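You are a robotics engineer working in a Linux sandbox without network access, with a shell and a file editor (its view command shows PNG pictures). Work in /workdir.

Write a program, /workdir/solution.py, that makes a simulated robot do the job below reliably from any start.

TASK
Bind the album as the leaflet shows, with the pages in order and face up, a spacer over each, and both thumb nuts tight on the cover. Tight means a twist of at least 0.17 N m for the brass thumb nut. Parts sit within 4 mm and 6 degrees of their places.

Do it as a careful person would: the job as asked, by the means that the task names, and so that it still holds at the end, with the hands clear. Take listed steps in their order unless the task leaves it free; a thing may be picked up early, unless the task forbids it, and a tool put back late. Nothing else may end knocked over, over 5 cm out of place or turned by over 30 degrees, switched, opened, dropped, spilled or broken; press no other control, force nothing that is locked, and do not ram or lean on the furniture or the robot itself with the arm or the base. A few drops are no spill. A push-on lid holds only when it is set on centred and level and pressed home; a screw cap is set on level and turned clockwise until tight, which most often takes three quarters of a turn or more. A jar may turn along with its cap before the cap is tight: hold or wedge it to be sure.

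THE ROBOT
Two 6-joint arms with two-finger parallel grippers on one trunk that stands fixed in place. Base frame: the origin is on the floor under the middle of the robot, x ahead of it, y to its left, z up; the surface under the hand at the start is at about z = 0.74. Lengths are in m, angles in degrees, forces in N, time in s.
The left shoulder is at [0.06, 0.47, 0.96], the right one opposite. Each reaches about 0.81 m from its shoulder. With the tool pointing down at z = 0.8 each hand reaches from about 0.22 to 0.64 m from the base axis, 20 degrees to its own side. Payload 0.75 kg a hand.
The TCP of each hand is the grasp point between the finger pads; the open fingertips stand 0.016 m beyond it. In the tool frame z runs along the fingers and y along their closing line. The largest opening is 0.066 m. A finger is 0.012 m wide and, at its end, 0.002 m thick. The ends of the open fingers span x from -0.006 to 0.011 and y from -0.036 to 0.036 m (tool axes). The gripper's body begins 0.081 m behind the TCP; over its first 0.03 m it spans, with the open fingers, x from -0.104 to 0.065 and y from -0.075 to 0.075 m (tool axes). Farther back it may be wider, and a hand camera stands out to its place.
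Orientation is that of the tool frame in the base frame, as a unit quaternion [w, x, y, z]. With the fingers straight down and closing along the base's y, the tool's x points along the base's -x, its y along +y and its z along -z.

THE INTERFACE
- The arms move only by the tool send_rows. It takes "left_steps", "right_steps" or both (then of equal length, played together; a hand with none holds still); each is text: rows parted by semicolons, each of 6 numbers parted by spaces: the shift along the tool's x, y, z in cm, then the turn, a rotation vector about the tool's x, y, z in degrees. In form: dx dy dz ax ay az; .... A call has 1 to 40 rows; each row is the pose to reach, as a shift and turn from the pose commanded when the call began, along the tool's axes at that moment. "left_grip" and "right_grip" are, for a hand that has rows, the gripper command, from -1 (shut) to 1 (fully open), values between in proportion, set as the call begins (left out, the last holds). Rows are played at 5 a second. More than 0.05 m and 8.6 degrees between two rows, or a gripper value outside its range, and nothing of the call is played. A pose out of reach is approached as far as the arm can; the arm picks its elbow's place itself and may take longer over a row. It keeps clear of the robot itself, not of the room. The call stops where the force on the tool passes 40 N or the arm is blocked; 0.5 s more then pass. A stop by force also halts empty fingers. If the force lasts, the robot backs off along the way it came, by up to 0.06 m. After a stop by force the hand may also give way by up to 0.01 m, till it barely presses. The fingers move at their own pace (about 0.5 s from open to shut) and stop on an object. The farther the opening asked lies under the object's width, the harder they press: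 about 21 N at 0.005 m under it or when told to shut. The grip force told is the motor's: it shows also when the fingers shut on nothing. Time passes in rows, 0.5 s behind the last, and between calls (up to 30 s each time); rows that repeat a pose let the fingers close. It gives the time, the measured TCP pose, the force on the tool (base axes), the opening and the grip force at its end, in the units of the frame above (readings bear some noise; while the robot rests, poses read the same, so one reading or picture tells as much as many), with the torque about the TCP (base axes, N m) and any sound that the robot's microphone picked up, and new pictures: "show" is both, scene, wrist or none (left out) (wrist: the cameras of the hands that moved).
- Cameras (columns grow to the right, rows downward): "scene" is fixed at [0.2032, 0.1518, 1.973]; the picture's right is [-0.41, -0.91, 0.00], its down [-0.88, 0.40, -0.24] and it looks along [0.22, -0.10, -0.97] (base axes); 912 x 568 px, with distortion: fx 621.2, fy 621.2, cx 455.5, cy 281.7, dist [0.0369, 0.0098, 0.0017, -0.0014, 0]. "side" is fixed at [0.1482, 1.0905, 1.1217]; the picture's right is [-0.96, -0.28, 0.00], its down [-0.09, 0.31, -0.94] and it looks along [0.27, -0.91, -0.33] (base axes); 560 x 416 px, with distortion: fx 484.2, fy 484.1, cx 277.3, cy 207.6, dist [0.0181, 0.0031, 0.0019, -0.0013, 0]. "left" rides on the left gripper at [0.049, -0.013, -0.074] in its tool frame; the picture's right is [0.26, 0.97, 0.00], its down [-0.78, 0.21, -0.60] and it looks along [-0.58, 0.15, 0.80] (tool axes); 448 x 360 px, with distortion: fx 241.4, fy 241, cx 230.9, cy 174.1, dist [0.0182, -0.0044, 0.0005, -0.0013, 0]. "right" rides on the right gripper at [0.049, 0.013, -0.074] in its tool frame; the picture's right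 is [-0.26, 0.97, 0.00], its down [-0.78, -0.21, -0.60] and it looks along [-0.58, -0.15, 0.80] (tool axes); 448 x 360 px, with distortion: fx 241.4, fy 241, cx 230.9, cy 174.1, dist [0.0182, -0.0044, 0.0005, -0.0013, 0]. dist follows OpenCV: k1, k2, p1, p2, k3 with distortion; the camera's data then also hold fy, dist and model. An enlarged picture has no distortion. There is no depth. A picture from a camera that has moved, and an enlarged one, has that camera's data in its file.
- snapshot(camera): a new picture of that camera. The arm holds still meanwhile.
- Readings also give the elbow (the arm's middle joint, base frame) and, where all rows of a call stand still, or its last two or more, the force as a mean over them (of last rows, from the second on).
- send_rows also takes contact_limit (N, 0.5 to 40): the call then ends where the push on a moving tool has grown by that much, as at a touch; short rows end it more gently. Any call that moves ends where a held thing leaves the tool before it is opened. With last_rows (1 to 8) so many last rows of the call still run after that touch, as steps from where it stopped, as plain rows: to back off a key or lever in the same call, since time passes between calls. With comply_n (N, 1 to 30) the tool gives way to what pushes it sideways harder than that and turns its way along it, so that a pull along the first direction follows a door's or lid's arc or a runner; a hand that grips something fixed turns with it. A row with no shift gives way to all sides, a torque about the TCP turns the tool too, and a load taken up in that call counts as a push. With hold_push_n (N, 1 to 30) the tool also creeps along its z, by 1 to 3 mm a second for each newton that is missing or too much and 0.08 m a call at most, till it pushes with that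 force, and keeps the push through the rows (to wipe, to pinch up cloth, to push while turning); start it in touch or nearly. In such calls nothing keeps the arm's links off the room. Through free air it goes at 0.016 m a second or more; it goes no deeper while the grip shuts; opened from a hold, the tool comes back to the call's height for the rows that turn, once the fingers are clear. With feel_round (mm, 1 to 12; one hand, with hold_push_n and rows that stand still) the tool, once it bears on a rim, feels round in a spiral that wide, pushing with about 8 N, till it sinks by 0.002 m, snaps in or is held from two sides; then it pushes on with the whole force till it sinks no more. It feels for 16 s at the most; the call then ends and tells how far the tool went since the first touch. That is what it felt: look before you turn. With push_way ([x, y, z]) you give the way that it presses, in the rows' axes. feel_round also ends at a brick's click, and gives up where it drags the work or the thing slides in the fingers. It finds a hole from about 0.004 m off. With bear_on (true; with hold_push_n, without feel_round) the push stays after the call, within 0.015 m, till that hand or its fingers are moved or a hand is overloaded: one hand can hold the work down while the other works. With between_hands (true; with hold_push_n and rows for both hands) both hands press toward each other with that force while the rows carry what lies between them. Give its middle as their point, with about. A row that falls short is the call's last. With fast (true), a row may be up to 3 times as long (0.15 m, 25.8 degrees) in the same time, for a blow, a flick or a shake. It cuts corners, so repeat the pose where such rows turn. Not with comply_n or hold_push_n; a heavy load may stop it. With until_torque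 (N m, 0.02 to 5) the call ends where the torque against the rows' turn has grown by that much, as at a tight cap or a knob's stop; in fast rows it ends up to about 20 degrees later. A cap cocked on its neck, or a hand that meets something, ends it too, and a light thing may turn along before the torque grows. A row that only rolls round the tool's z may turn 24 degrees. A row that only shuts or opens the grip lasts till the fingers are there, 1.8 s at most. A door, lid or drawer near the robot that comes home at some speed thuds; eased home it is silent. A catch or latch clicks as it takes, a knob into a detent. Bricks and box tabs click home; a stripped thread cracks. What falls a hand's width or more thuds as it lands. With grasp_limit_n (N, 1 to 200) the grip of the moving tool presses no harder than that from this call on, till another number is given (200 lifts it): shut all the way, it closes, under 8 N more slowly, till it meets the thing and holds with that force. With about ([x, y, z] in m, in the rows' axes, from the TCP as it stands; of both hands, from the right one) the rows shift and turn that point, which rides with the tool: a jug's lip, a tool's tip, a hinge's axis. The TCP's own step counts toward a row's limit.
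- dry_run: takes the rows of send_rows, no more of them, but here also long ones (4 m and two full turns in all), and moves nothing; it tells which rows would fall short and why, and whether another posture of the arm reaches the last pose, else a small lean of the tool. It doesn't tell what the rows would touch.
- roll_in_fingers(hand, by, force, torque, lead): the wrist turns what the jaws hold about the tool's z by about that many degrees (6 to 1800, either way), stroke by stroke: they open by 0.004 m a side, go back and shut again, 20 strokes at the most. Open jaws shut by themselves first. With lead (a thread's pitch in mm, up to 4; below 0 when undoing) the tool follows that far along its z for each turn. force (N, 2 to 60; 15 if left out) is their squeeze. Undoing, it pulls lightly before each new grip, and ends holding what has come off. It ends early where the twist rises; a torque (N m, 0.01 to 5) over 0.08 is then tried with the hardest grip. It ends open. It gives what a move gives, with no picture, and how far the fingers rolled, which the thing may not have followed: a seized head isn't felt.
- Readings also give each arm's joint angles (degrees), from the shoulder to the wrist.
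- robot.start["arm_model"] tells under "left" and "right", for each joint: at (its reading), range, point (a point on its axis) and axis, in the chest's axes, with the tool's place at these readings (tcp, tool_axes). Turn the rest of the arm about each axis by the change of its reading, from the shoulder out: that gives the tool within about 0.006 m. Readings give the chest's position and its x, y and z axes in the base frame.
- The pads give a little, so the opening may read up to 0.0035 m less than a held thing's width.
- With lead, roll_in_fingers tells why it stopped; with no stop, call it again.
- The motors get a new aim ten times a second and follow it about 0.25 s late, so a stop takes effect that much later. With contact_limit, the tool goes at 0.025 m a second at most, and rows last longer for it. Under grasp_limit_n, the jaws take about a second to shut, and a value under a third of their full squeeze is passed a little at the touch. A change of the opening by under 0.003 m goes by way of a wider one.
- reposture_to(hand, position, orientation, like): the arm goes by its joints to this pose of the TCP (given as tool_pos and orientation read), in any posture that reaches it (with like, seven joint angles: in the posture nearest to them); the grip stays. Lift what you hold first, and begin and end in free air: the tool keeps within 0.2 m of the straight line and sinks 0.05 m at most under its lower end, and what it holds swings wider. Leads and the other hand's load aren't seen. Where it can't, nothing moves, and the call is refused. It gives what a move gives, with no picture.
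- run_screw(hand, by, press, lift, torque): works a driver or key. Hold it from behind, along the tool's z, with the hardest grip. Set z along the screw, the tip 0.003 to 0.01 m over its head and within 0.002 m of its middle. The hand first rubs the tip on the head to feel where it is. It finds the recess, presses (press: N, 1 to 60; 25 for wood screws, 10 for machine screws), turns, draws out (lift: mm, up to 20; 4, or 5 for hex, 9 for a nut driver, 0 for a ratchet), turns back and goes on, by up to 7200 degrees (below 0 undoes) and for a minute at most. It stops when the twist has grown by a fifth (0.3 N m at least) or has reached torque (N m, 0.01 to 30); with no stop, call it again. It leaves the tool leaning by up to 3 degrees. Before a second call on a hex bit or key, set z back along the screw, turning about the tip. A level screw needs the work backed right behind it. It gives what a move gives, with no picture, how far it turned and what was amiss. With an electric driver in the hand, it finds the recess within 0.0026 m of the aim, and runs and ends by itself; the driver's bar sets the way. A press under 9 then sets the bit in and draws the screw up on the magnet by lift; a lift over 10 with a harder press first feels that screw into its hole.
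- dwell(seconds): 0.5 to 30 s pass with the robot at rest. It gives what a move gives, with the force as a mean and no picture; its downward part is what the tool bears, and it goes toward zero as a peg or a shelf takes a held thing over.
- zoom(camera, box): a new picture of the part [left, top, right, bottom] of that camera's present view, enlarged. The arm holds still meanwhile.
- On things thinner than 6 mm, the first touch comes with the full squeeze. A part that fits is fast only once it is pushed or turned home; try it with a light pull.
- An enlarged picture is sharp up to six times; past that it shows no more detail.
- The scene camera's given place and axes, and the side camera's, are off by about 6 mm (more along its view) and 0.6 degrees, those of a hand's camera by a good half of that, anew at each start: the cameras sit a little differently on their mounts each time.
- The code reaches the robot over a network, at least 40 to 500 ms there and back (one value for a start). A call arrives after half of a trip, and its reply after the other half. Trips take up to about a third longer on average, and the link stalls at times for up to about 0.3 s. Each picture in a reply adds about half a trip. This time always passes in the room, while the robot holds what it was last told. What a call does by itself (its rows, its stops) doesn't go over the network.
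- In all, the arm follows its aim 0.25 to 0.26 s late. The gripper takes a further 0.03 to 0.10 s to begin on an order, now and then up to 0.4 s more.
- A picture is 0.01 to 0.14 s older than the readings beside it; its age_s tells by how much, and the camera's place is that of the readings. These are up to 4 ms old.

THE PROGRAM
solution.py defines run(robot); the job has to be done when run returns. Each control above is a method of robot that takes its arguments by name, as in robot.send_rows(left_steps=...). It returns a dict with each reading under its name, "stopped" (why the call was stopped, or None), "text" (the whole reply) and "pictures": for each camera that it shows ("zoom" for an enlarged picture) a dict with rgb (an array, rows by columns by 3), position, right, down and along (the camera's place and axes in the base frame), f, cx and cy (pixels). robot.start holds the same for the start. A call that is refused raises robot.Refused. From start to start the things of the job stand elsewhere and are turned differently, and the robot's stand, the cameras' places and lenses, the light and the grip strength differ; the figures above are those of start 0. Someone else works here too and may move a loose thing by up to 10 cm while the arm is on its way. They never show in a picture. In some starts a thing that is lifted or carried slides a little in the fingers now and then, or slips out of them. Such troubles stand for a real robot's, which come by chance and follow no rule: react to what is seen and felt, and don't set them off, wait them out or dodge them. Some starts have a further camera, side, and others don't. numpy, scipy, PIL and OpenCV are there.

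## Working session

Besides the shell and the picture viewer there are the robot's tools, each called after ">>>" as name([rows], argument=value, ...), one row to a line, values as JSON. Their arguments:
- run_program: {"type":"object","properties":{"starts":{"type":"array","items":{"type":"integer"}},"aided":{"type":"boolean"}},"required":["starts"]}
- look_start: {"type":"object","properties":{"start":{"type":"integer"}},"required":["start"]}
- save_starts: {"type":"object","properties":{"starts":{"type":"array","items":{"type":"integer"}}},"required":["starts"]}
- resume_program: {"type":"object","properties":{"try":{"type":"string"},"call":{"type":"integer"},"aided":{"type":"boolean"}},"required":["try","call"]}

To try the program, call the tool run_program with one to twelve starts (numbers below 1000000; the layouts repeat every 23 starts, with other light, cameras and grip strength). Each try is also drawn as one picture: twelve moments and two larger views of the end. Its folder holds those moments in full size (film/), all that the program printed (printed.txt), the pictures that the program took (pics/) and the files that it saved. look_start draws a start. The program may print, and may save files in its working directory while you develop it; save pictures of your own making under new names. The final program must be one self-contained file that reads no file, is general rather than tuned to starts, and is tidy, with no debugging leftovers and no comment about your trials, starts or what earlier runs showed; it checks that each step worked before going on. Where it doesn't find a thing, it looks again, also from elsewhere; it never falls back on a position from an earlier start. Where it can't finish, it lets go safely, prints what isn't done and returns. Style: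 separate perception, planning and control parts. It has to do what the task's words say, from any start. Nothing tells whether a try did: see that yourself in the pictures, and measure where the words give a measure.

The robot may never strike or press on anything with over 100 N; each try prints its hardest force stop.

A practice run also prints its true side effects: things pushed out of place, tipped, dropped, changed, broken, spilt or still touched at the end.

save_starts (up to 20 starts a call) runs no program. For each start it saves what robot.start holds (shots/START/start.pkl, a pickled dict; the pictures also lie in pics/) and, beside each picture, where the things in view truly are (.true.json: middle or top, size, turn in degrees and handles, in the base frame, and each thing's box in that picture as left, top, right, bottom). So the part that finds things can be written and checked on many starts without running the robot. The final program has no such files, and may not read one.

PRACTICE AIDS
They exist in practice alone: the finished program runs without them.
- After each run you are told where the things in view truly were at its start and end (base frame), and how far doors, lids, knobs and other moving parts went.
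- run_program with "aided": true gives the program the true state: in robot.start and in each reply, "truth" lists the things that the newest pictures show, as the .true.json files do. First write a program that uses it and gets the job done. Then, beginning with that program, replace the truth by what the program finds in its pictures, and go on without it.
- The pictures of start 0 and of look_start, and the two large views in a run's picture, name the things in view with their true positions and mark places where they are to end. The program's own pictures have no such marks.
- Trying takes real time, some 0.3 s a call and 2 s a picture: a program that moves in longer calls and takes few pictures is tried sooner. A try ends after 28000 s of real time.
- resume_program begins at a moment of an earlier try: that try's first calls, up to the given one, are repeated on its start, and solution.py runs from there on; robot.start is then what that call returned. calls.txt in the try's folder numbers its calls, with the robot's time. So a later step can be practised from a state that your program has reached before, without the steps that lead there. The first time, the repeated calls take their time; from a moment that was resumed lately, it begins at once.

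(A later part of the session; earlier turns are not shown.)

>>> run_program(starts=[8,9,10,11,12,13,14,16], aided=true)

```text
start 8: the program ran to its end; ended at 1587 s after 510 calls; force stops 0; side effects: none; picture: runs/039_start8/film.png
truly, at the start (base frame, m): album back middle [0.421, 0.175, 0.777], turned -97.0 degrees; orange album page middle [0.309, 0.381, 0.745], turned -86.0 degrees; album spacer middle [0.559, 0.174, 0.744], turned -19.0 degrees; green album page middle [0.309, -0.047, 0.745], turned -105.0 degrees; album spacer middle [0.505, -0.326, 0.744], turned -90.0 degrees; purple album page middle [0.613, 0.621, 0.745], turned 8.0 degrees; album spacer middle [0.477, -0.04, 0.744], turned -73.0 degrees; yellow album page middle [0.286, 0.586, 0.745], turned -90.0 degrees; album spacer middle [0.483, -0.135, 0.744], turned 65.0 degrees; pink album page middle [0.514, 0.42, 0.745], turned -173.0 degrees; album spacer middle [0.542, -0.226, 0.744], turned -123.0 degrees; album cover middle [0.308, -0.251, 0.747], turned -79.0 degrees; brass thumb nut middle [0.245, 0.124, 0.746], turned 166.0 degrees; brass thumb nut middle [0.422, 0.044, 0.746], turned -15.0 degrees
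truly, at the end (base frame, m): album back middle [0.371, -0.26, 0.777], turned -90.0 degrees; orange album page middle [0.372, -0.266, 0.75], turned -89.0 degrees; album spacer middle [0.371, -0.198, 0.795], turned 90.0 degrees; green album page middle [0.371, -0.267, 0.761], turned -90.0 degrees; album spacer middle [0.371, -0.197, 0.773], turned 90.0 degrees; purple album page middle [0.371, -0.266, 0.772], turned -90.0 degrees; album spacer middle [0.371, -0.198, 0.784], turned 90.0 degrees; yellow album page middle [0.371, -0.266, 0.783], turned -90.0 degrees; album spacer middle [0.372, -0.197, 0.751], turned -90.0 degrees; pink album page middle [0.37, -0.266, 0.793], turned -91.0 degrees; album spacer middle [0.371, -0.198, 0.762], turned 90.0 degrees; album cover middle [0.37, -0.26, 0.809], turned -90.0 degrees; brass thumb nut middle [0.245, 0.124, 0.746], turned 166.0 degrees; brass thumb nut middle [0.422, 0.044, 0.746], turned -15.0 degrees
While threading the cover: the cover does not lie on the stack
While threading the cover: the cover is not where it was
While threading the cover: no cover can be reached
While threading the cover: no cover can be reached
While threading the cover: no cover can be reached
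While threading the cover: no cover can be reached
Not done: threading the cover, fastening a nut, fastening a nut, checking a nut, checking a nut

start 9: the program ran to its end; ended at 1563 s after 628 calls; force stops 0; side effects: none; picture: runs/039_start9/film.png
truly, at the start (base frame, m): album back middle [0.535, 0.029, 0.777], turned 7.0 degrees; orange album page middle [0.399, 0.228, 0.745], turned -89.0 degrees; album spacer middle [0.683, -0.123, 0.744], turned 139.0 degrees; green album page middle [0.406, -0.178, 0.745], turned -179.0 degrees; album spacer middle [0.631, -0.476, 0.744], turned 133.0 degrees; purple album page middle [0.602, 0.459, 0.745], turned -134.0 degrees; album spacer middle [0.685, -0.205, 0.744], turned -92.0 degrees; yellow album page middle [0.417, 0.422, 0.745], turned -102.0 degrees; album spacer middle [0.604, -0.273, 0.744], turned -111.0 degrees; pink album page middle [0.609, 0.244, 0.745], turned -115.0 degrees; album spacer middle [0.743, -0.384, 0.744], turned -110.0 degrees; album cover middle [0.403, -0.358, 0.747], turned -91.0 degrees; brass thumb nut middle [0.359, -0.049, 0.746], turned 4.0 degrees; brass thumb nut middle [0.38, 0.018, 0.746], turned 130.0 degrees
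truly, at the end (base frame, m): album back middle [0.408, -0.27, 0.777], turned -83.0 degrees; orange album page middle [0.41, -0.277, 0.75], turned -83.0 degrees; album spacer middle [0.402, -0.208, 0.795], turned -83.0 degrees; green album page middle [0.409, -0.276, 0.761], turned -84.0 degrees; album spacer middle [0.401, -0.209, 0.751], turned 97.0 degrees; purple album page middle [0.41, -0.276, 0.772], turned -83.0 degrees; album spacer middle [0.401, -0.208, 0.773], turned 97.0 degrees; yellow album page middle [0.409, -0.277, 0.783], turned -84.0 degrees; album spacer middle [0.401, -0.208, 0.762], turned 96.0 degrees; pink album page middle [0.409, -0.276, 0.794], turned -84.0 degrees; album spacer middle [0.402, -0.208, 0.784], turned 97.0 degrees; album cover middle [0.408, -0.269, 0.807], turned -84.0 degrees; brass thumb nut middle [0.433, -0.204, 0.811], turned -110.0 degrees; brass thumb nut middle [0.369, -0.212, 0.811], turned 27.0 degrees
The album is bound.

start 10: the program ran to its end; ended at 1487 s after 630 calls; force stops 1, the hardest at 40 N; side effects: none; picture: runs/039_start10/film.png
truly, at the start (base frame, m): album back middle [0.566, 0.019, 0.777], turned 3.0 degrees; orange album page middle [0.384, 0.191, 0.745], turned -81.0 degrees; album spacer middle [0.632, -0.159, 0.744], turned 178.0 degrees; green album page middle [0.346, -0.172, 0.745], turned -97.0 degrees; album spacer middle [0.536, -0.32, 0.744], turned -92.0 degrees; purple album page middle [0.582, 0.501, 0.745], turned -48.0 degrees; album spacer middle [0.405, 0.033, 0.744], turned 146.0 degrees; yellow album page middle [0.363, 0.453, 0.745], turned -77.0 degrees; album spacer middle [0.559, -0.441, 0.744], turned -92.0 degrees; pink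 album page middle [0.567, 0.201, 0.745], turned 15.0 degrees; album spacer middle [0.565, -0.137, 0.744], turned 165.0 degrees; album cover middle [0.341, -0.374, 0.747], turned -92.0 degrees; brass thumb nut middle [0.499, -0.121, 0.746], turned -175.0 degrees; brass thumb nut middle [0.336, -0.056, 0.746], turned -177.0 degrees
truly, at the end (base frame, m): album back middle [0.492, -0.286, 0.777], turned -62.0 degrees; orange album page middle [0.495, -0.292, 0.75], turned -62.0 degrees; album spacer middle [0.463, -0.231, 0.795], turned 117.0 degrees; green album page middle [0.495, -0.292, 0.761], turned -63.0 degrees; album spacer middle [0.463, -0.231, 0.762], turned 117.0 degrees; purple album page middle [0.495, -0.292, 0.772], turned -62.0 degrees; album spacer middle [0.464, -0.231, 0.751], turned -62.0 degrees; yellow album page middle [0.495, -0.292, 0.783], turned -62.0 degrees; album spacer middle [0.463, -0.231, 0.773], turned 117.0 degrees; pink album page middle [0.494, -0.292, 0.794], turned -63.0 degrees; album spacer middle [0.463, -0.231, 0.784], turned -63.0 degrees; album cover middle [0.491, -0.286, 0.807], turned -63.0 degrees; brass thumb nut middle [0.492, -0.217, 0.811], turned 155.0 degrees; brass thumb nut middle [0.435, -0.246, 0.811], turned 157.0 degrees
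While fastening a nut: the right arm was stopped in row 7 (right hand): the held thing left the tool; the commanded pose is now the measured one
The album is bound.

start 11: the program ran to its end; ended at 1064 s after 322 calls; force stops 0; side effects: none; picture: runs/039_start11/film.png
truly, at the start (base frame, m): album back middle [0.526, 0.157, 0.777], turned 140.0 degrees; orange album page middle [0.369, 0.358, 0.745], turned -83.0 degrees; album spacer middle [0.492, -0.012, 0.744], turned -12.0 degrees; green album page middle [0.344, -0.07, 0.745], turned -87.0 degrees; album spacer middle [0.626, -0.28, 0.744], turned 91.0 degrees; purple album page middle [0.562, 0.593, 0.745], turned 133.0 degrees; album spacer middle [0.555, -0.1, 0.744], turned 94.0 degrees; yellow album page middle [0.347, 0.62, 0.745], turned 77.0 degrees; album spacer middle [0.59, -0.168, 0.744], turned -74.0 degrees; pink album page middle [0.588, 0.368, 0.745], turned 143.0 degrees; album spacer middle [0.499, -0.254, 0.744], turned -99.0 degrees; album cover middle [0.365, -0.298, 0.747], turned 96.0 degrees; brass thumb nut middle [0.304, 0.231, 0.746], turned 35.0 degrees; brass thumb nut middle [0.39, 0.112, 0.746], turned 104.0 degrees
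truly, at the end (base frame, m): album back middle [0.387, -0.242, 0.777], turned -90.0 degrees; orange album page middle [0.388, -0.248, 0.75], turned -90.0 degrees; album spacer middle [0.387, -0.18, 0.763], turned 90.0 degrees; green album page middle [0.387, -0.249, 0.761], turned -90.0 degrees; album spacer middle [0.388, -0.18, 0.751], turned -90.0 degrees; purple album page middle [0.388, -0.117, 0.783], turned 45.0 degrees; album spacer middle [0.702, -0.213, 0.744], turned 120.0 degrees; yellow album page middle [0.347, 0.62, 0.745], turned 77.0 degrees; album spacer middle [0.58, -0.01, 0.744], turned -46.0 degrees; pink album page middle [0.588, 0.368, 0.745], turned 143.0 degrees; album spacer middle [0.499, -0.255, 0.744], turned -98.0 degrees; album cover middle [0.544, -0.179, 0.752], turned -91.0 degrees; brass thumb nut middle [0.304, 0.231, 0.746], turned 35.0 degrees; brass thumb nut middle [0.39, 0.112, 0.746], turned 104.0 degrees
While setting out the back: the right arm was stopped in row 15 (right hand): the held thing left the tool; the commanded pose is now the measured one
While threading the purple page: the purple page is not in the hand as it should be
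While threading the purple page: the right arm fell short
While threading the purple page: the purple page is not where it was
While threading the purple page: the purple page is not where it was
While threading the purple page: no purple page can be reached
While threading the purple page: no purple page can be reached
Not done: threading the purple page, threading the spacer, threading the yellow page, threading the spacer, threading the pink page, threading the spacer, threading the cover, fastening a nut, fastening a nut, checking a nut, checking a nut

start 12: the program ran to its end; ended at 1492 s after 560 calls; force stops 1, the hardest at 40 N; side effects: none; picture: runs/039_start12/film.png
truly, at the start (base frame, m): album back middle [0.492, -0.018, 0.777], turned -91.0 degrees; orange album page middle [0.36, 0.201, 0.745], turned -2.0 degrees; album spacer middle [0.349, 0.041, 0.744], turned -97.0 degrees; green album page middle [0.369, -0.262, 0.745], turned -105.0 degrees; album spacer middle [0.612, -0.262, 0.744], turned -108.0 degrees; purple album page middle [0.613, 0.383, 0.745], turned -133.0 degrees; album spacer middle [0.618, -0.407, 0.744], turned -118.0 degrees; yellow album page middle [0.375, 0.384, 0.745], turned -90.0 degrees; album spacer middle [0.519, -0.19, 0.744], turned 93.0 degrees; pink album page middle [0.535, 0.173, 0.745], turned -96.0 degrees; album spacer middle [0.513, -0.544, 0.744], turned 174.0 degrees; album cover middle [0.37, -0.541, 0.747], turned -107.0 degrees; brass thumb nut middle [0.39, -0.045, 0.746], turned -147.0 degrees; brass thumb nut middle [0.311, 0.096, 0.746], turned -170.0 degrees
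truly, at the end (base frame, m): album back middle [0.398, -0.252, 0.777], turned -60.0 degrees; orange album page middle [0.403, -0.257, 0.75], turned -60.0 degrees; album spacer middle [0.367, -0.198, 0.784], turned 120.0 degrees; green album page middle [0.402, -0.258, 0.761], turned -60.0 degrees; album spacer middle [0.367, -0.199, 0.795], turned 120.0 degrees; purple album page middle [0.401, -0.257, 0.772], turned -60.0 degrees; album spacer middle [0.368, -0.199, 0.773], turned 120.0 degrees; yellow album page middle [0.401, -0.257, 0.783], turned -60.0 degrees; album spacer middle [0.367, -0.198, 0.762], turned -60.0 degrees; pink album page middle [0.401, -0.257, 0.794], turned -60.0 degrees; album spacer middle [0.368, -0.198, 0.751], turned -60.0 degrees; album cover middle [0.399, -0.251, 0.807], turned -59.0 degrees; brass thumb nut middle [0.34, -0.215, 0.811], turned 143.0 degrees; brass thumb nut middle [0.395, -0.182, 0.811], turned -165.0 degrees
The album is bound.

start 13: the program ran to its end; ended at 1440 s after 477 calls; force stops 1, the hardest at 40 N; side effects: none; picture: runs/039_start13/film.png
truly, at the start (base frame, m): album back middle [0.426, 0.175, 0.777], turned -78.0 degrees; orange album page middle [0.299, 0.373, 0.745], turned -83.0 degrees; album spacer middle [0.58, -0.107, 0.744], turned -105.0 degrees; green album page middle [0.321, -0.018, 0.745], turned -89.0 degrees; album spacer middle [0.546, -0.046, 0.744], turned -93.0 degrees; purple album page middle [0.48, 0.599, 0.745], turned 90.0 degrees; album spacer middle [0.231, 0.012, 0.744], turned 178.0 degrees; yellow album page middle [0.297, 0.59, 0.745], turned -92.0 degrees; album spacer middle [0.586, 0.093, 0.744], turned -93.0 degrees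; pink album page middle [0.475, 0.379, 0.745], turned 20.0 degrees; album spacer middle [0.462, -0.249, 0.744], turned 10.0 degrees; album cover middle [0.3, -0.341, 0.747], turned -79.0 degrees; brass thumb nut middle [0.578, 0.208, 0.746], turned -54.0 degrees; brass thumb nut middle [0.262, 0.135, 0.746], turned 60.0 degrees
truly, at the end (base frame, m): album back middle [0.442, -0.276, 0.777], turned -80.0 degrees; orange album page middle [0.444, -0.282, 0.75], turned -80.0 degrees; album spacer middle [0.431, -0.215, 0.762], turned 100.0 degrees; green album page middle [0.443, -0.282, 0.761], turned -80.0 degrees; album spacer middle [0.43, -0.215, 0.773], turned 99.0 degrees; purple album page middle [0.442, -0.282, 0.772], turned -81.0 degrees; album spacer middle [0.228, 0.01, 0.744], turned 175.0 degrees; yellow album page middle [0.442, -0.282, 0.783], turned -80.0 degrees; album spacer middle [0.431, -0.215, 0.784], turned 100.0 degrees; pink album page middle [0.441, -0.282, 0.793], turned -81.0 degrees; album spacer middle [0.431, -0.215, 0.751], turned 100.0 degrees; album cover middle [0.3, -0.341, 0.747], turned -79.0 degrees; brass thumb nut middle [0.578, 0.208, 0.746], turned -54.0 degrees; brass thumb nut middle [0.262, 0.135, 0.746], turned 60.0 degrees
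While threading the spacer: no spacer can be reached
While threading the spacer: no spacer can be reached
While threading the spacer: no spacer can be reached
While threading the spacer: no spacer can be reached
While threading the spacer: no spacer can be reached
While threading the spacer: no spacer can be reached
Not done: threading the spacer, threading the cover, fastening a nut, fastening a nut, checking a nut, checking a nut

start 14: the program ran to its end; ended at 1476 s after 581 calls; force stops 0; side effects: none; picture: runs/039_start14/film.png
truly, at the start (base frame, m): album back middle [0.48, -0.039, 0.777], turned 89.0 degrees; orange album page middle [0.361, 0.153, 0.745], turned -104.0 degrees; album spacer middle [0.483, -0.199, 0.744], turned 177.0 degrees; green album page middle [0.39, -0.266, 0.745], turned -84.0 degrees; album spacer middle [0.629, -0.064, 0.744], turned -21.0 degrees; purple album page middle [0.679, 0.396, 0.745], turned 115.0 degrees; album spacer middle [0.632, -0.193, 0.744], turned 114.0 degrees; yellow album page middle [0.398, 0.365, 0.745], turned -79.0 degrees; album spacer middle [0.543, -0.354, 0.744], turned -123.0 degrees; pink album page middle [0.522, 0.171, 0.745], turned 85.0 degrees; album spacer middle [0.667, -0.446, 0.744], turned 80.0 degrees; album cover middle [0.387, -0.485, 0.747], turned -9.0 degrees; brass thumb nut middle [0.312, 0.015, 0.746], turned 165.0 degrees; brass thumb nut middle [0.309, -0.032, 0.746], turned -1.0 degrees
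truly, at the end (base frame, m): album back middle [0.374, -0.256, 0.777], turned -90.0 degrees; orange album page middle [0.375, -0.262, 0.75], turned -90.0 degrees; album spacer middle [0.375, -0.194, 0.751], turned 90.0 degrees; green album page middle [0.374, -0.263, 0.761], turned -90.0 degrees; album spacer middle [0.375, -0.194, 0.795], turned 90.0 degrees; purple album page middle [0.374, -0.262, 0.772], turned -90.0 degrees; album spacer middle [0.375, -0.194, 0.784], turned -91.0 degrees; yellow album page middle [0.374, -0.262, 0.783], turned -90.0 degrees; album spacer middle [0.374, -0.193, 0.762], turned 90.0 degrees; pink album page middle [0.375, -0.262, 0.794], turned -90.0 degrees; album spacer middle [0.374, -0.194, 0.773], turned -90.0 degrees; album cover middle [0.374, -0.256, 0.807], turned -90.0 degrees; brass thumb nut middle [0.406, -0.194, 0.811], turned 98.0 degrees; brass thumb nut middle [0.342, -0.193, 0.811], turned -72.0 degrees
The album is bound.

start 16: the program ran to its end; ended at 1594 s after 593 calls; force stops 0; side effects: none; picture: runs/039_start16/film.png
truly, at the start (base frame, m): album back middle [0.492, 0.068, 0.777], turned -177.0 degrees; orange album page middle [0.349, 0.315, 0.745], turned -94.0 degrees; album spacer middle [0.47, 0.173, 0.744], turned 108.0 degrees; green album page middle [0.353, -0.094, 0.745], turned -92.0 degrees; album spacer middle [0.353, 0.072, 0.744], turned -13.0 degrees; purple album page middle [0.496, 0.459, 0.745], turned 94.0 degrees; album spacer middle [0.64, -0.09, 0.744], turned -116.0 degrees; yellow album page middle [0.304, 0.521, 0.745], turned -88.0 degrees; album spacer middle [0.576, -0.195, 0.744], turned 139.0 degrees; pink album page middle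 [0.52, 0.286, 0.745], turned -167.0 degrees; album spacer middle [0.502, -0.325, 0.744], turned -109.0 degrees; album cover middle [0.308, -0.289, 0.747], turned -90.0 degrees; brass thumb nut middle [0.367, 0.189, 0.746], turned 4.0 degrees; brass thumb nut middle [0.272, 0.061, 0.746], turned -3.0 degrees; album leaflet middle [0.74, 0.185, 0.873], turned -85.0 degrees
truly, at the end (base frame, m): album back middle [0.43, -0.288, 0.777], turned -94.0 degrees; orange album page middle [0.43, -0.294, 0.75], turned -95.0 degrees; album spacer middle [0.435, -0.226, 0.795], turned -95.0 degrees; green album page middle [0.43, -0.294, 0.761], turned -94.0 degrees; album spacer middle [0.435, -0.226, 0.773], turned 84.0 degrees; purple album page middle [0.428, -0.294, 0.772], turned -96.0 degrees; album spacer middle [0.435, -0.226, 0.784], turned 85.0 degrees; yellow album page middle [0.429, -0.294, 0.783], turned -96.0 degrees; album spacer middle [0.435, -0.226, 0.762], turned -95.0 degrees; pink album page middle [0.429, -0.294, 0.794], turned -95.0 degrees; album spacer middle [0.435, -0.226, 0.751], turned -94.0 degrees; album cover middle [0.43, -0.287, 0.807], turned -95.0 degrees; brass thumb nut middle [0.467, -0.228, 0.811], turned -73.0 degrees; brass thumb nut middle [0.403, -0.224, 0.811], turned -70.0 degrees
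The album is bound.
```

```bash
cd /workdir; echo == 8; awk '/CHECKPOINT threading the cover/{f=1} f' runs/039_start8/say.txt | grep -v settle | cut -c1-210 | head -32; grep -E "sight" runs/039_start8/say.txt | grep -E "spacer|pink" | tail -8 | cut -c1-200
```

```text
== 8
[379] CHECKPOINT threading the cover
[383] map album 0.78 [-2.8  1.4  0.   0.   0.  -0.2]
[383] map 3 of 3 []
[383] move cover left tilt 0  [0.37  0.174] -> (array([0.286, 0.03 ]), -90)
[384] look left cover grid True quality 1.81 moved [-1.4 -3.6 -0.2 -0.1 -0.2  0. ] err [-0.8  2.   0.1 -2.3]
[385] look left cover grid True quality 1.70 moved [ 0.7  0.2 -0.2 -0.1 -0.1  0. ] err [-0.5  1.8  0.  -2.3]
[387] grasp off [-1.4  0.  -0.4  0.3  0.3 -0.1]
[388] closed 0.0331 32.7 off [-0.  -0.1 -0.6  0.2 -0.  -0.1]
[390] placed 0.0331 [-0.3  0.4 -1.8  0.1  0.1  0. ]
[392] move cover right tilt 0  [ 0.287 -0.034] -> None
[396] look right cover grid True quality 1.86 moved [ 4.5  4.7 -0.3 -0.1 -0.1 -0. ] err [ 0.2  0.3 -1.6  2.8]
[397] look right cover grid True quality 1.81 moved [ 0.   0.1 -0.2  0.1  0.1  0.1] err [ 0.4  0.4 -1.4  3. ]
[399] grasp off [ 1.1  0.6  1.   0.2 -0.2  0.2]
[400] closed 0.0331 33.0 off [ 1.   0.9  0.8  0.3 -0.4  0.2]
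[403] post True [-6.1  1.8 -1.  -2. ] [ 0.1  1.3  1.  -0.1 -0.5  0.6]
[404] sight cover share 0.87 0.74 rel [ 2.5 -1.4 84.7 -0.3  0.3 -0.2] surprise [ 1.6  1.3 -1.5 -0.3  0.3  0.2] album [-0.  -2.3 -1.5  0.1]
[406] sight cover share 0.86 0.74 rel [-0.   1.5 79.7  0.   0.3 -0.4] surprise [-1.1  1.4  2.3  0.1  0.4 -0.3] album [0.2 0.5 0.6 0.2]
[412] sight cover share 0.88 0.73 rel [-0.3 -0.4 68.3  0.2  0.1 -0.1] surprise [-0.4  0.2 -0.1  0.   0.  -0.1] album [-0.4  0.1  0.2  0. ]
[414] sight cover share 0.83 0.73 rel [-0.6 -0.4 66.4 -0.2  3.4 -0.2] surprise [-0.3 -0.   4.1 -0.2  3.5  0. ] album [-0.   0.  -0.1 -0. ]
[418] sight cover share 0.77 0.73 rel [-0.1 -0.8 66.1 -0.   4.6 -0.4] surprise [-0.1 -0.8  6.1 -0.   4.6 -0.4] album [ 0.2  0.   0.1 -0.1]
[419] sight cover share 0.79 0.73 rel [-0.2 -0.8 66.2 -0.   4.6 -0.4] surprise [-0.2 -0.8  6.2 -0.   4.6 -0.4] album [-0. -0. -0.  0.]
[419] TROUBLE threading the cover the cover does not lie on the stack 
[425] map album 0.30 [-5.9 18.   0.   0.   0.  -0. ]
[425] map 3 of 3 [('cover', 0.0)]
[427] album share 0.59
[427] post True [-5.8  1.9 -1.1 -2. ] [ 1.5 -3.9 -0.1  0.2 -0.3  1.1]
[428] album share 0.49
[428] sight cover share 0.79 0.78 rel [-0.1 -0.8 66.2  0.   4.8 -0.3] surprise [-0.1 -0.8  6.2  0.   4.8 -0.3] album [-1.2  4.8 -0.2 -1.2]
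[429] sight cover share 0.83 0.73 rel [-0.  -0.8 66.1  0.1  4.8 -0.2] surprise [-0.  -0.8  6.1  0.1  4.8 -0.2] album [ 0.   0.2  0.3 -0.1]
[429] move cover right tilt 0  [ 0.292 -0.029] -> None
[433] look right cover grid True quality 0.61 moved [ -20.6  -34.    -0.     0.1   -0.  -113.2] err [ 0.6  0.3 -1.5  2.8]
[433] TROUBLE threading the cover the cover is not where it was 
[330] sight pink page share 0.96 0.79 rel [-0.9 -0.9 68.8  0.2  0.1  0.2] surprise [-0.4 -0.2  0.7 -0.1  0.2 -0.1] album [ 0.3 -0.3 -0.2  0.2]
[332] sight pink page share 0.93 0.86 rel [-1.1 -0.6 55.8 -0.1  2.3  0.2] surprise [-0.2 -0.5  3.5  0.1  2.3  0.4] album [-0.1  0.2  0.2  0.1]
[336] sight pink page share 0.95 0.85 rel [-1.1 -0.5 49.3  0.   0.7 -0.9] surprise [-1.1 -0.5  0.3  0.   0.7 -0.9] album [-0.1 -0.1 -0.  -0.1]
[361] sight spacer share 0.99 0.77 rel [ 1.  -2.4 85.6 -0.   0.1  0.6] surprise [-0.2  0.5 -0.9  0.2  0.2 -0.3] album [ 0.  -1.1 -0.4  0.3]
[363] sight spacer share 0.99 0.75 rel [-0.7  0.4 79.4 -0.2 -0.1  0.2] surprise [-1.2  0.7  1.8  0.1  0.   0.1] album [ 0.3  0.1 -0.1 -0. ]
[373] sight spacer share 0.98 0.72 rel [-0.4 -0.2 68.1  0.1  0.2  0.1] surprise [-0.7 -0.1  0.3 -0.1  0.  -0. ] album [ 0.  -0.3  0.1  0.1]
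[375] sight spacer share 0.95 0.72 rel [-0.9 -0.5 53.8 -0.1 -0.3 -0. ] surprise [-0.4  0.8  0.2  0.1  0.1  0. ] album [-0.7 -0.2 -0.  -0. ]
[379] sight spacer share 0.97 0.77 rel [-1.  -0.5 51.3  0.2  0.3 -0.5] surprise [-1.  -0.5  0.3  0.2  0.3 -0.5] album [ 0.1 -0.1 -0.1  0. ]
```

```bash
cd /workdir; echo == 11;  awk '/CHECKPOINT threading the purple/{f=1} f' runs/039_start11/say.txt | grep -v settle | cut -c1-210 | head -60; sed -n 80,300p dev/src/s4_plan.py
```

```text
== 11
[223] CHECKPOINT threading the purple page
[227] map album 0.61 [-2.4 -0.1  0.   0.   0.   0.3]
[227] map 8 of 9 []
[227] move purple page left tilt 0  [0.562 0.589] -> (array([ 0.338, -0.102]), 90)
[228] look left purple page grid True quality 1.82 moved [ 0.5  6.9  0.1  0.1 -0.1 -0. ] err [-0.7 -4.   1.7 -1. ]
[229] look left purple page grid True quality 1.80 moved [ 0.3 -0.3 -0.2  0.1 -0.1  0.1] err [-1.6 -3.8  1.7 -0.5]
[231] grasp off [ 0.9  0.5  1.2  0.1 -0.2  0.1]
[232] closed 0.0329 33.5 off [ 0.8  0.5 -0.2  0.1 -0.1 -0.1]
[234] placed 0.0329 [ 1.8  1.6 -0.6  0.2 -0.   0. ]
[236] move purple page right tilt 0  [ 0.339 -0.034] -> None
[240] look right purple page grid True quality 1.70 moved [2.3 9.1 0.8 0.2 0.3 0. ] err [ 3.8  1.3  1.4 -1.9]
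[241] look right purple page grid False quality 1.73 moved [ 0.9 -0.   0.3 -0.1  0.4  0.2] err [ 3.8  1.3  1.4 -1.9]
[243] grasp off [-1.6  1.3  0.3  0.1  0.2  0.2]
[244] closed 0.0329 32.8 off [-1.5  0.9 -0.2  0.1  0.2  0.2]
[247] post True [ 1.1 -0.9  2.5 -2.3] [-0.2 -0.3 -0.9  0.3  0.   0.1]
[248] sight purple page share 0.90 0.84 rel [-1.7 -7.3 81.4  2.  -1.2  1.3] surprise [ 0.1 -4.3 -5.6  2.2 -1.   1.1] album [ 0.2  0.2  0.8 -0. ]
[250] sight purple page share 0.95 0.87 rel [-1.4  0.9 81.3  0.5 -0.   0.3] surprise [-1.4  1.   2.   0.2 -0.   0.1] album [-0.  -0.   0.1  0. ]
[257] sight purple page share 0.48 0.83 rel [ -5.  -15.   73.8  -4.8   0.9  -0. ] surprise [ -4.2 -16.3   2.4  -5.4   0.7   0.3] album [-0.1  0.2 -0.3  0.1]
[257] TROUBLE threading the purple page the purple page is not in the hand as it should be 
[258] reach right hed as far as the arm can: row 21 (row 21: the arm would meet the other arm; short by 0.012 m and 8.0 degrees)
[261] reach right oached as far as the arm can: row 1 (row 1: the arm would meet the other arm; short by 0.02 m and 5.0 degrees)
[261] stand down failed
[263] reach right ed as far as the arm can: row 1 (row 1: the arm would meet the robot's body; short by 0.027 m and 5.0 degrees)
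[263] stand down failed
[264] reach right ed as far as the arm can: row 1 (row 1: the arm would meet the robot's body; short by 0.039 m and 3.0 degrees)
[264] stand down failed
[265] album share 0.43
[265] sight purple page share 0.49 0.46 rel [10.7 -1.9 22.5  0.1  2.7  0.6] surprise [10.7 -1.9 -4.5  0.1  2.7  0.6] album [ 0.4 -1.7 -1.   0.2]
[266] album share 0.46
[266] sight purple page share 0.47 0.46 rel [ 5.3 -3.7 28.5  0.8  6.2  1.8] surprise [ 5.3 -3.7  1.5  0.8  6.2  1.8] album [-0.1  0.2  0.2 -0.4]
[266] move purple page right tilt 0  [ 0.342 -0.025] -> None
[270] TROUBLE threading the purple page the right arm fell short 
[271] reach right r as the arm can: row 15 (row 15: joint 2 at its end (1 is at the shoulder); short by 0.011 m and 2.0 degrees)
[271] stand down failed
[272] stopped right stopped in row 7 (right hand): the arm was blocked; the commanded pose is now the measured one
[272] stand down failed
[276] map album 0.45 [-5.8  1.2  0.   0.   0.   0.4]
[276] map 8 of 9 []
[276] move purple page right tilt 0  [ 0.398 -0.137] -> None
[277] look right purple page grid True quality 0.98 moved [ 3.3 -5.   0.1  0.   0.   1.8] err [ 0.8  1.8  0.7 -2.2]
[277] TROUBLE threading the purple page the purple page is not where it was 
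[281] map album 0.45 [-5.7  1.2  0.   0.   0.   0.4]
[281] map 8 of 9 []
[281] move purple page right tilt 0  [ 0.398 -0.137] -> None
[282] look right purple page grid True quality 0.95 moved [-14.3  28.3  -0.1  -0.1   0.   -2.1] err [ 1.5  1.3  0.7 -2.1]
[282] TROUBLE threading the purple page the purple page is not where it was 
[286] map album 0.45 [-5.7  1.2  0.   0.   0.   0.4]
[286] map 7 of 9 []
[287] map album 0.45 [-5.7  1.2  0.   0.   0.   0.3]
[287] map 7 of 9 []
[288] scan right ['purple page', 'spacer']
[289] scan right ['purple page', 'spacer']
[290] scan right ['purple page', 'spacer']
[291] scan right ['purple page', 'spacer']
[292] scan right ['purple page', 'spacer']
[293] scan right ['purple page', 'spacer']
[295] scan left ['purple page', 'spacer']
[296] scan left ['purple page', 'spacer']
[297] scan left ['purple page', 'spacer']
[298] scan left ['purple page', 'spacer']
    hands = np.array([album @ sight @ turn(z=angle) @ camera for angle in offsets])
    slack = linkage.slack(linkage.joints(hands)) - 8
    cost = np.where(slack > 0, 2 / (1 + np.maximum(slack, 0) / 4), 100 - slack) + (offsets / 20) ** 2
    return hands[cost.argmin()], cost.min()


# =============================================================================
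# Planning: room on the table
# =============================================================================

Move = collections.namedtuple("Move", "thing side grasp pose")


def points_on(thing):
    """Points on the top of a thing, and along the posts of the back."""
    kind = thing.kind
    rim = Outline().loop(kind.body / MM, thing.top / MM, 6).rows[:, :3]
    ornament = kind.outline.rows[kind.outline.rows[:, 2] > kind.thickness + MM, :3]
    posts = [[0, y * MM, z] for y in POSTS for z in np.arange(0.02, POST_TOP + 0.005, 0.008) if kind is BACK]
    return carry(thing.pose, np.r_[rim, ornament, np.reshape(posts, (-1, 3))])


def touches(hand, opening, points, margin=5 * MM):
    """Whether the gripper comes near any of some points."""
    x, y, z = carry(inverse(hand), points).T
    depth = -z
    fingers = ((depth > -MM) & (depth < 0.1) & (abs(y) < opening / 2 + 3 * MM + np.minimum(0.6 * depth, 0.028) + margin)
               & (x > -6 * MM - 0.37 * np.minimum(depth, 0.062) - margin)
               & (x < 6 * MM + 0.22 * np.minimum(depth, 0.05) + margin))
    body = (depth > 0.088 - margin) & (x > -0.107 - margin) & (x < 0.065 + margin) & (abs(y) < 0.075 + margin)
    return (fingers | body).any()


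def gaps_to(polygon, kind, poses):
    """How far a part at each pose stays from a convex polygon."""
    def beyond(convex, points):
        normals, offsets = sides_of(convex)
        return ((points[..., :2] @ normals.T).min(1) - offsets).max(1)

    body = box(*np.c_[kind.body.min(0), kind.body.max(0)].ravel())
    ours = np.c_[body, np.zeros(4), np.ones(4)] @ poses.transpose(0, 2, 1)
    theirs = (polygon - poses[:, None, :2, 3]) @ poses[:, :2, :2]
    return np.maximum(beyond(polygon, ours), beyond(body, theirs))


def spread_out(values, slope):
    """The least sequence over the values that changes by no more than a slope, with a step to spare."""
    index = np.arange(len(values))
    apart = np.maximum(abs(index - index[:, None]) - 1, 0)
    return np.maximum((np.array(values) - slope * apart).max(1), 0)


class Planner:
    """Chooses what to move next, how and where, among the things on the table."""

    CLEARING, REGRASP, HANDOVER = 9.0, 12.0, 30.0

    def __init__(self, table):
        self.table = table
        self.things, self.album = [], None
        self.mishaps = collections.Counter()
        sites = np.array([flat(table.near + x, y, yaw) for x in np.arange(0.07, 0.24, 0.01)
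                          for y in np.arange(-0.25, -0.139, 0.01) for yaw in (-90, -80, -70, -60)])
        reach = length(sites[:, :2, 3] - LINKAGES[WORKER].shoulder[:2])
        costs = ((reach - 0.45) / 0.04) ** 2 + ((sites[:, 1, 3] + 0.21) / 0.04) ** 2 + [watch_pose(s)[1] for s in sites]
        fit = costs < costs.min() + 5
        self.sites, self.site_costs = sites[fit], costs[fit]

    @property
    def standing(self):
        """Everything on the table."""
        return self.things + ([self.album] if self.album else [])

    @property
    def site(self):
        return self.album.pose if self.album else self.sites[self.site_costs.argmin()]

    def leaflet_gap(self, points):
        """How far some points stay in front of the leaflet, which leans back."""
        return distance_to(self.table.leaflet, points - np.outer(points[:, 2] - TABLE, [0.45, 0, 0])).min()

    def in_the_way(self, hand, grasp, thing, clouds):
        """The things that the gripper meets at a pose, or None if it meets what cannot be moved."""
        wrist = carry(hand, WRIST)
        other_post = [[0, -grasp.hold[1, 3], z] for z in np.arange(0.02, POST_TOP + 0.005, 0.008)]
        if (self.leaflet_gap(carry(hand, GRIPPER)) < 8 * MM
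                or ((wrist[:, 0] < BODY_FRONT) & (wrist[:, 2] < BODY_TOP)).any()
                or thing.kind is BACK and touches(grasp.hold, grasp.opening, other_post)):
            return None
        return [other for other, points in clouds.items() if other is not thing and touches(hand, grasp.opening, points)]

    def ways_to_pick(self, side, thing, ways, fixed):
        """Of some grasps with costs, those with which an arm can take a thing: (cost, grasp, things in the way)."""
        clouds = {other: points_on(other) for other in self.standing if length(other.middle - thing.middle) < 0.3}
        hands = thing.pose @ np.reshape([grasp.reach for _, grasp in ways], (-1, 4, 4))
        found = []
        for (cost, grasp), hand, effort in zip(ways, hands, strain(side, hands)):
            others = self.in_the_way(hand, grasp, thing, clouds) if effort < np.inf else None
            if others is not None and not any(other in fixed for other in others):
                found.append((cost + effort + 3 * self.mishaps[grasp] + self.CLEARING * len(others), grasp, others))
        return sorted(found, key=lambda way: way[0])

    def spots(self, kind):
        """Poses all over the near part of the table."""
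        xs = self.table.near + np.arange(0.03, 0.42, 0.015)
        ys = np.arange(self.table.right + 0.03, self.table.left - 0.03, 0.02)
        turns = np.array([turn(z=yaw) @ shift(*-kind.middle) for yaw in range(0, 360, 30 if kind is NUT else 15)])
        return (np.array([shift(x, y, TABLE) for x in xs for y in ys])[:, None] @ turns).reshape(-1, 4, 4)

    def outlook(self, kind, poses, soon):
        """How much work is left for a part that lies at each pose; unless wanted soon, it leaves the middle free."""
        middles = poses[:, :2, :3] @ kind.middle + poses[:, :2, 3]
        outward = middles - LINKAGES[WORKER].shoulder[:2]
        cost = self.HANDOVER + 20 * length(outward)
        near = length(outward) < 0.7
        stretched = poses[near]
        stretched[:, :2, 3] += 0.012 * unit(outward[near])
        plain = [(self.REGRASP + grasp.cost, grasp) for grasp in grasps_of(kind)
                 if grasp.tilt in (0, -18, 18) and not grasp.rough]
        for ways in (binding_grasps(kind, self.site), plain):
            for extra, grasp in ways[::len(ways) // 16 + 1]:
                cost[near] = np.minimum(cost[near], extra + strain(WORKER, stretched @ grasp.hold))
        return cost + (0 if soon else 5) * ((abs(middles[:, 1]) < 0.16) & (middles[:, 0] < 0.52))

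    def best_hop(self, thing, poses, costs, fixed, may_clear):
        """The cheapest pick and place to one of some poses, and the things to clear away first."""
        kind = thing.kind
        room = (30 if kind is NUT else 20) * MM
        corners = np.c_[kind.body, 0 * kind.body[:, 0], 1 + 0 * kind.body[:, 0]] @ poses.transpose(0, 2, 1)
        free = self.table.holds(corners, 0.025 if kind in (NUT, SPACER) else 0.004).all(1)
        for polygon in [self.table.leaflet] + [other.footprint for other in fixed]:
            free &= gaps_to(polygon, kind, poses) > room + 15 * MM
        poses, costs = poses[free], costs[free]
        others = [other for other in self.things if other is not thing and other not in fixed]
        gaps = np.reshape([gaps_to(other.footprint, kind, poses) - room - (10 * MM if other.kind is NUT else 0)
                           for other in others], (len(others), len(poses))).T
        costs = (costs + length(poses[:, :2, 3] - thing.pose[:2, 3])
                 + np.where(gaps < 0, self.CLEARING if may_clear else np.inf, np.exp(-abs(gaps) / 0.015)).sum(1))
        options = []
        for side, linkage in LINKAGES.items():
            reach = length(poses[:, :2, :3] @ kind.middle + poses[:, :2, 3] - linkage.shoulder[:2])
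            rough_costs = costs + 60 * np.maximum(reach - 0.56, 0)
            spots = np.argsort(rough_costs)[:2500]
            spots = spots[rough_costs[spots] < np.inf]
            ways = [(grasp.cost, grasp) for grasp in grasps_of(kind)]
            for cost, grasp, met in self.ways_to_pick(side, thing, ways, fixed if may_clear else self.standing)[:24]:
                totals = cost + costs[spots] + strain(side, poses[spots] @ grasp.hold)
                options += [(totals[i], side, grasp, spots[i], met) for i in np.argsort(totals)[:20] if totals[i] < np.inf]
        clouds = {other: points_on(other) for other in self.standing}
        for _, side, grasp, spot, met in sorted(options, key=lambda option: option[0]):
            cleared = met + [other for other, gap in zip(others, gaps[spot]) if gap < 0 and other not in met]
            met = self.in_the_way(poses[spot] @ grasp.hold, grasp, thing, clouds)
            if met is not None and all(other in cleared for other in met):
                return Move(thing, side, grasp, poses[spot]), cleared
        return None, []

    def first_move(self, thing, poses=None, costs=None, fixed=(), depth=0):
        """The first move on a thing's way to a better pose: its own, or that of a thing in the way."""
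        if poses is None:
            poses = self.spots(thing.kind)
            costs = self.outlook(thing.kind, poses, soon=depth == 0)
        fixed = list(fixed) + ([self.album] if self.album else [])
        for _ in range(4):
            move, others = self.best_hop(thing, poses, costs, fixed, may_clear=depth < 2)
            if not others:
                return move
            kept = fixed + [thing, Thing(thing.kind, move.pose)]
            moves = [self.first_move(other, fixed=kept, depth=depth + 1) for other in others]
            if all(moves):
                return moves[0]
            fixed += [other for other, move in zip(others, moves) if move is None]
        return None

    def direct_move(self, kind):
        """The pick, with no pose to place at, that takes a part of a kind straight to the posts, if there is one."""
        ways = [(cost, Move(thing, WORKER, grasp, None)) for thing in self.things if thing.kind is kind is not BACK
                for cost, grasp, _ in self.ways_to_pick(WORKER, thing, binding_grasps(kind, self.site), self.standing)]
        return min(ways, key=lambda way: way[0])[1] if ways else None

    def next_move(self, kind):
        """The next move on the way of the back to its site, or of another kind to the posts."""
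        things = sorted((thing for thing in self.things if thing.kind is kind),
                        key=lambda thing: length(thing.middle - LINKAGES[WORKER].shoulder))
        to_site = (self.first_move(thing, self.sites, self.site_costs) for thing in things if kind is BACK)
        for move in itertools.chain([self.direct_move(kind)], to_site, map(self.first_move, things)):
            if move:
                return move
        raise Trouble(f"no {kind.name} can be reached")

    def is_site(self, move):
        return move.thing.kind is BACK and (self.sites == move.pose).all((1, 2)).any()

    def route(self, side, start, goal, load=None):
        """Hand poses from one pose to another: low over the table, clear of the posts and the leaflet.

        load holds the corners of a held part, in the hand's frame.
        """
        shape = GRIPPER if load is None else np.r_[GRIPPER, load]
        height = OVER_POSTS if load is None else OVER_TABLE + 0.1 * length(load).max()

        def lowest(pose):
            return carry(pose, shape)[:, 2].min() - TABLE

        def lift(pose):
            points = carry(pose, shape)
            low = points[points[:, 2] < TABLE + OVER_POSTS, :2]
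            tall = [thing for thing in self.standing if thing.kind is BACK and not thing.held]
            near = len(low) and any(gaps_to(np.r_[low, low + MM], BACK, thing.pose[None]) < 0.04 for thing in tall)
            return OVER_POSTS - lowest(pose) if near else 0.0

        poses = LINKAGES[side].swing(*(raised(pose, max(0.0, height - lowest(pose))) for pose in (start, goal)))
        pulls = spread_out([0.025 - self.leaflet_gap(carry(pose, shape)) for pose in poses], 0.02)
        drawn_back = [shift(x=-pull) @ pose for pull, pose in zip(pulls, poses)]
        lifts = spread_out([lift(pose) for pose in drawn_back], 0.025)
        return [raised(poses[0], lifts[0]), *map(raised, drawn_back, lifts), raised(poses[-1], lifts[-1]), goal]
```

```bash
cd /workdir; sed -n '1,/CHECKPOINT threading the purple/p' runs/039_start11/say.txt | grep -vE "settle|sight|post True|mount|grasp off" | cut -c1-170 | head -70
```

```text
[0] CHECKPOINT mapping the table
[7] table True [ 0.278  0.796 -0.464  0.71 ]
[7] map 14 of 14 []
[7] CHECKPOINT setting out the back
[7] move green page right tilt 0  [ 0.344 -0.075] -> (array([ 0.495, -0.394]), 0)
[8] look right green page grid True quality 1.83 moved [ 2.6  1.6  0.3 -0.1  0.1  0. ] err [ 3.   1.7  1.2 -2.2]
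[9] look right green page grid True quality 1.79 moved [ 0.3 -0.3 -0.2  0.  -0.   0. ] err [ 2.2  1.6  1.  -2.3]
[12] closed 0.0289 32.4 off [ 1.2 -0.1 -0.2  0.1 -0.   0. ]
[14] placed 0.0289 [-1.8 -1.4  1.7 -0.1  0.5 -0.1]
[18] map 14 of 14 []
[18] move back left tilt -18  [0.526 0.152] -> (array([ 0.338, -0.096]), 90)
[20] look left back grid True quality 1.88 moved [ 1.1 -4.4 -0.2 -0.1 -0.1 -0. ] err [-4.  -0.1  4.  -1.2]
[21] look left back grid True quality 1.80 moved [-0.9 -1.8 -0.1  0.   0.  -0. ] err [-4.5  0.3  3.7 -0.6]
[24] closed 0.0041 33.2 off [ 0.9 -0.8  1.2 -0.1 -0.3  0.1]
[26] placed 0.0041 [-0.7 -1.   0.5 -0.1 -0.1 -0.2]
[31] map 14 of 14 []
[31] move spacer right tilt -26 rough [ 0.59  -0.172] -> (array([ 0.578, -0.014]), 135)
[32] look right spacer grid True quality 1.80 moved [1.4 3.9 0.1 0.  0.  0.1] err [ 0.1  2.2  0.6 -2. ]
[33] look right spacer grid True quality 1.79 moved [ 0.1  0.3  0.1 -0.   0.1  0. ] err [ 1.   2.2  0.8 -2.1]
[36] closed 0.0216 32.9 off [ 2.5  2.7  1.3  0.3 -0.8  0.5]
[38] placed 0.0216 [ 1.   2.2  2.1  0.3 -0.5 -0. ]
[43] map 14 of 14 []
[43] move spacer right tilt -26 rough [ 0.554 -0.104] -> (array([ 0.698, -0.214]), 120)
[45] look right spacer grid True quality 1.83 moved [2.6 3.4 0.  0.  0.1 0. ] err [ 0.6  2.2  1.1 -2. ]
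[46] look right spacer grid True quality 1.79 moved [-0.2 -0.1  0.  -0.  -0.  -0. ] err [ 0.3  2.2  0.9 -1.9]
[49] closed 0.0213 33.2 off [ 1.5  1.3  1.3 -0.  -0.4  0.2]
[51] placed 0.0213 [ 1.8 -0.7  0.9  0.1 -0.2  0.1]
[56] map 14 of 14 []
[56] move cover right tilt 0  [ 0.364 -0.302] -> (array([ 0.595, -0.154]), 180)
[57] look right cover grid True quality 1.86 moved [ 1.2  1.7 -0.2  0.1 -0.1  0.1] err [ 0.7  1.9 -0.3 -2.1]
[58] look right cover grid True quality 1.80 moved [-0.4 -0.1 -0.1  0.1  0.   0.1] err [ 0.3  1.7 -0.2 -2.2]
[61] closed 0.0332 33.0 off [-0.  -0.5 -0.2 -0.2  0.1 -0.2]
[62] stopped right stopped in row 15 (right hand): the held thing left the tool; the commanded pose is now the measured one
[62] TROUBLE setting out the back the right arm was stopped in row 15 (right hand): the held thing left the tool; the commanded pose is now the measured one 
[67] map 13 of 14 []
[68] scan right ['spacer']
[69] scan right ['spacer']
[70] scan right ['spacer']
[71] scan right ['spacer']
[72] scan right ['spacer']
[73] scan right ['spacer']
[75] scan left ['spacer']
[76] scan left ['spacer']
[77] scan left ['spacer']
[78] scan left ['spacer']
[79] scan left ['spacer']
[80] scan left ['spacer']
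[80] move cover right tilt 0  [ 0.46 -0.23] -> (array([ 0.548, -0.112]), -90)
[82] look right cover grid True quality 1.25 moved [6.3 1.6 0.6 0.3 0.3 1.6] err [ 0.6  1.7  0.3 -2.2]
[83] look right cover grid True quality 1.17 moved [-1.   0.6  0.9  0.2 -0.1 -0.3] err [ 0.5  1.7  0.3 -2.3]
[86] closed 0.0332 33.2 off [ 1.5  1.   5.8 -0.1 -0.3 -0. ]
[88] placed 0.0332 [ 0.8 -1.9  4.4 -0.4  0.2 -0.3]
[92] map 13 of 14 []
[92] move back right tilt 0  [ 0.343 -0.029] -> (array([ 0.378, -0.19 ]), -90)
[94] look right back grid True quality 1.72 moved [ 0.3  1.7 -0.2 -0.4  0.1 -0.1] err [ 3.1  1.   1.2 -2.2]
[95] look right back grid True quality 1.49 moved [ 5.5 -0.5 -0.3  0.1 -0.1 -0. ] err [ 3.   0.8  1.5 -2.2]
[98] closed 0.0038 33.4 off [-0.3  0.2 -0.1  0.1  0.1  0.1]
[100] placed 0.0038 [-2.  -0.9 -1.3 -0.3  0.4  0.2]
[102] CHECKPOINT threading the orange page
[104] map album 0.92 [ 1.5 -1.2  0.   0.   0.   0.5]
[104] map 12 of 13 []
[104] move orange page left tilt 0  [0.369 0.353] -> (array([ 0.338, -0.122]), 90)
[105] look left orange page grid True quality 1.79 moved [ 2.5  0.2  0.4 -0.1 -0.1  0. ] err [ 0.1 -1.6  3.4 -0. ]
[106] look left orange page grid True quality 1.79 moved [-0.4 -1.3 -0.   0.1 -0.   0. ] err [ 0.1 -1.2  3.3  0.4]
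[109] closed 0.0305 32.8 off [ 0.4 -0.1 -0.5  0.1 -0.1  0.1]
[111] placed 0.0305 [ 2.  -0.7  0.1 -0.1 -0.1  0. ]
[113] move orange page right tilt 0  [ 0.34  -0.056] -> None
[117] look right orange page grid True quality 1.75 moved [ 5.9  8.5 -0.6 -0.  -0.1 -0.4] err [ 1.9  1.9  0.4 -2.2]
[118] look right orange page grid True quality 1.69 moved [-0.6 -0.8  0.4  0.3 -0.  -0.3] err [ 3.   1.4  0.2 -2.3]
[121] closed 0.0305 33.0 off [-0.5 -1.  -0.1 -0.3  0.2 -0.1]
```

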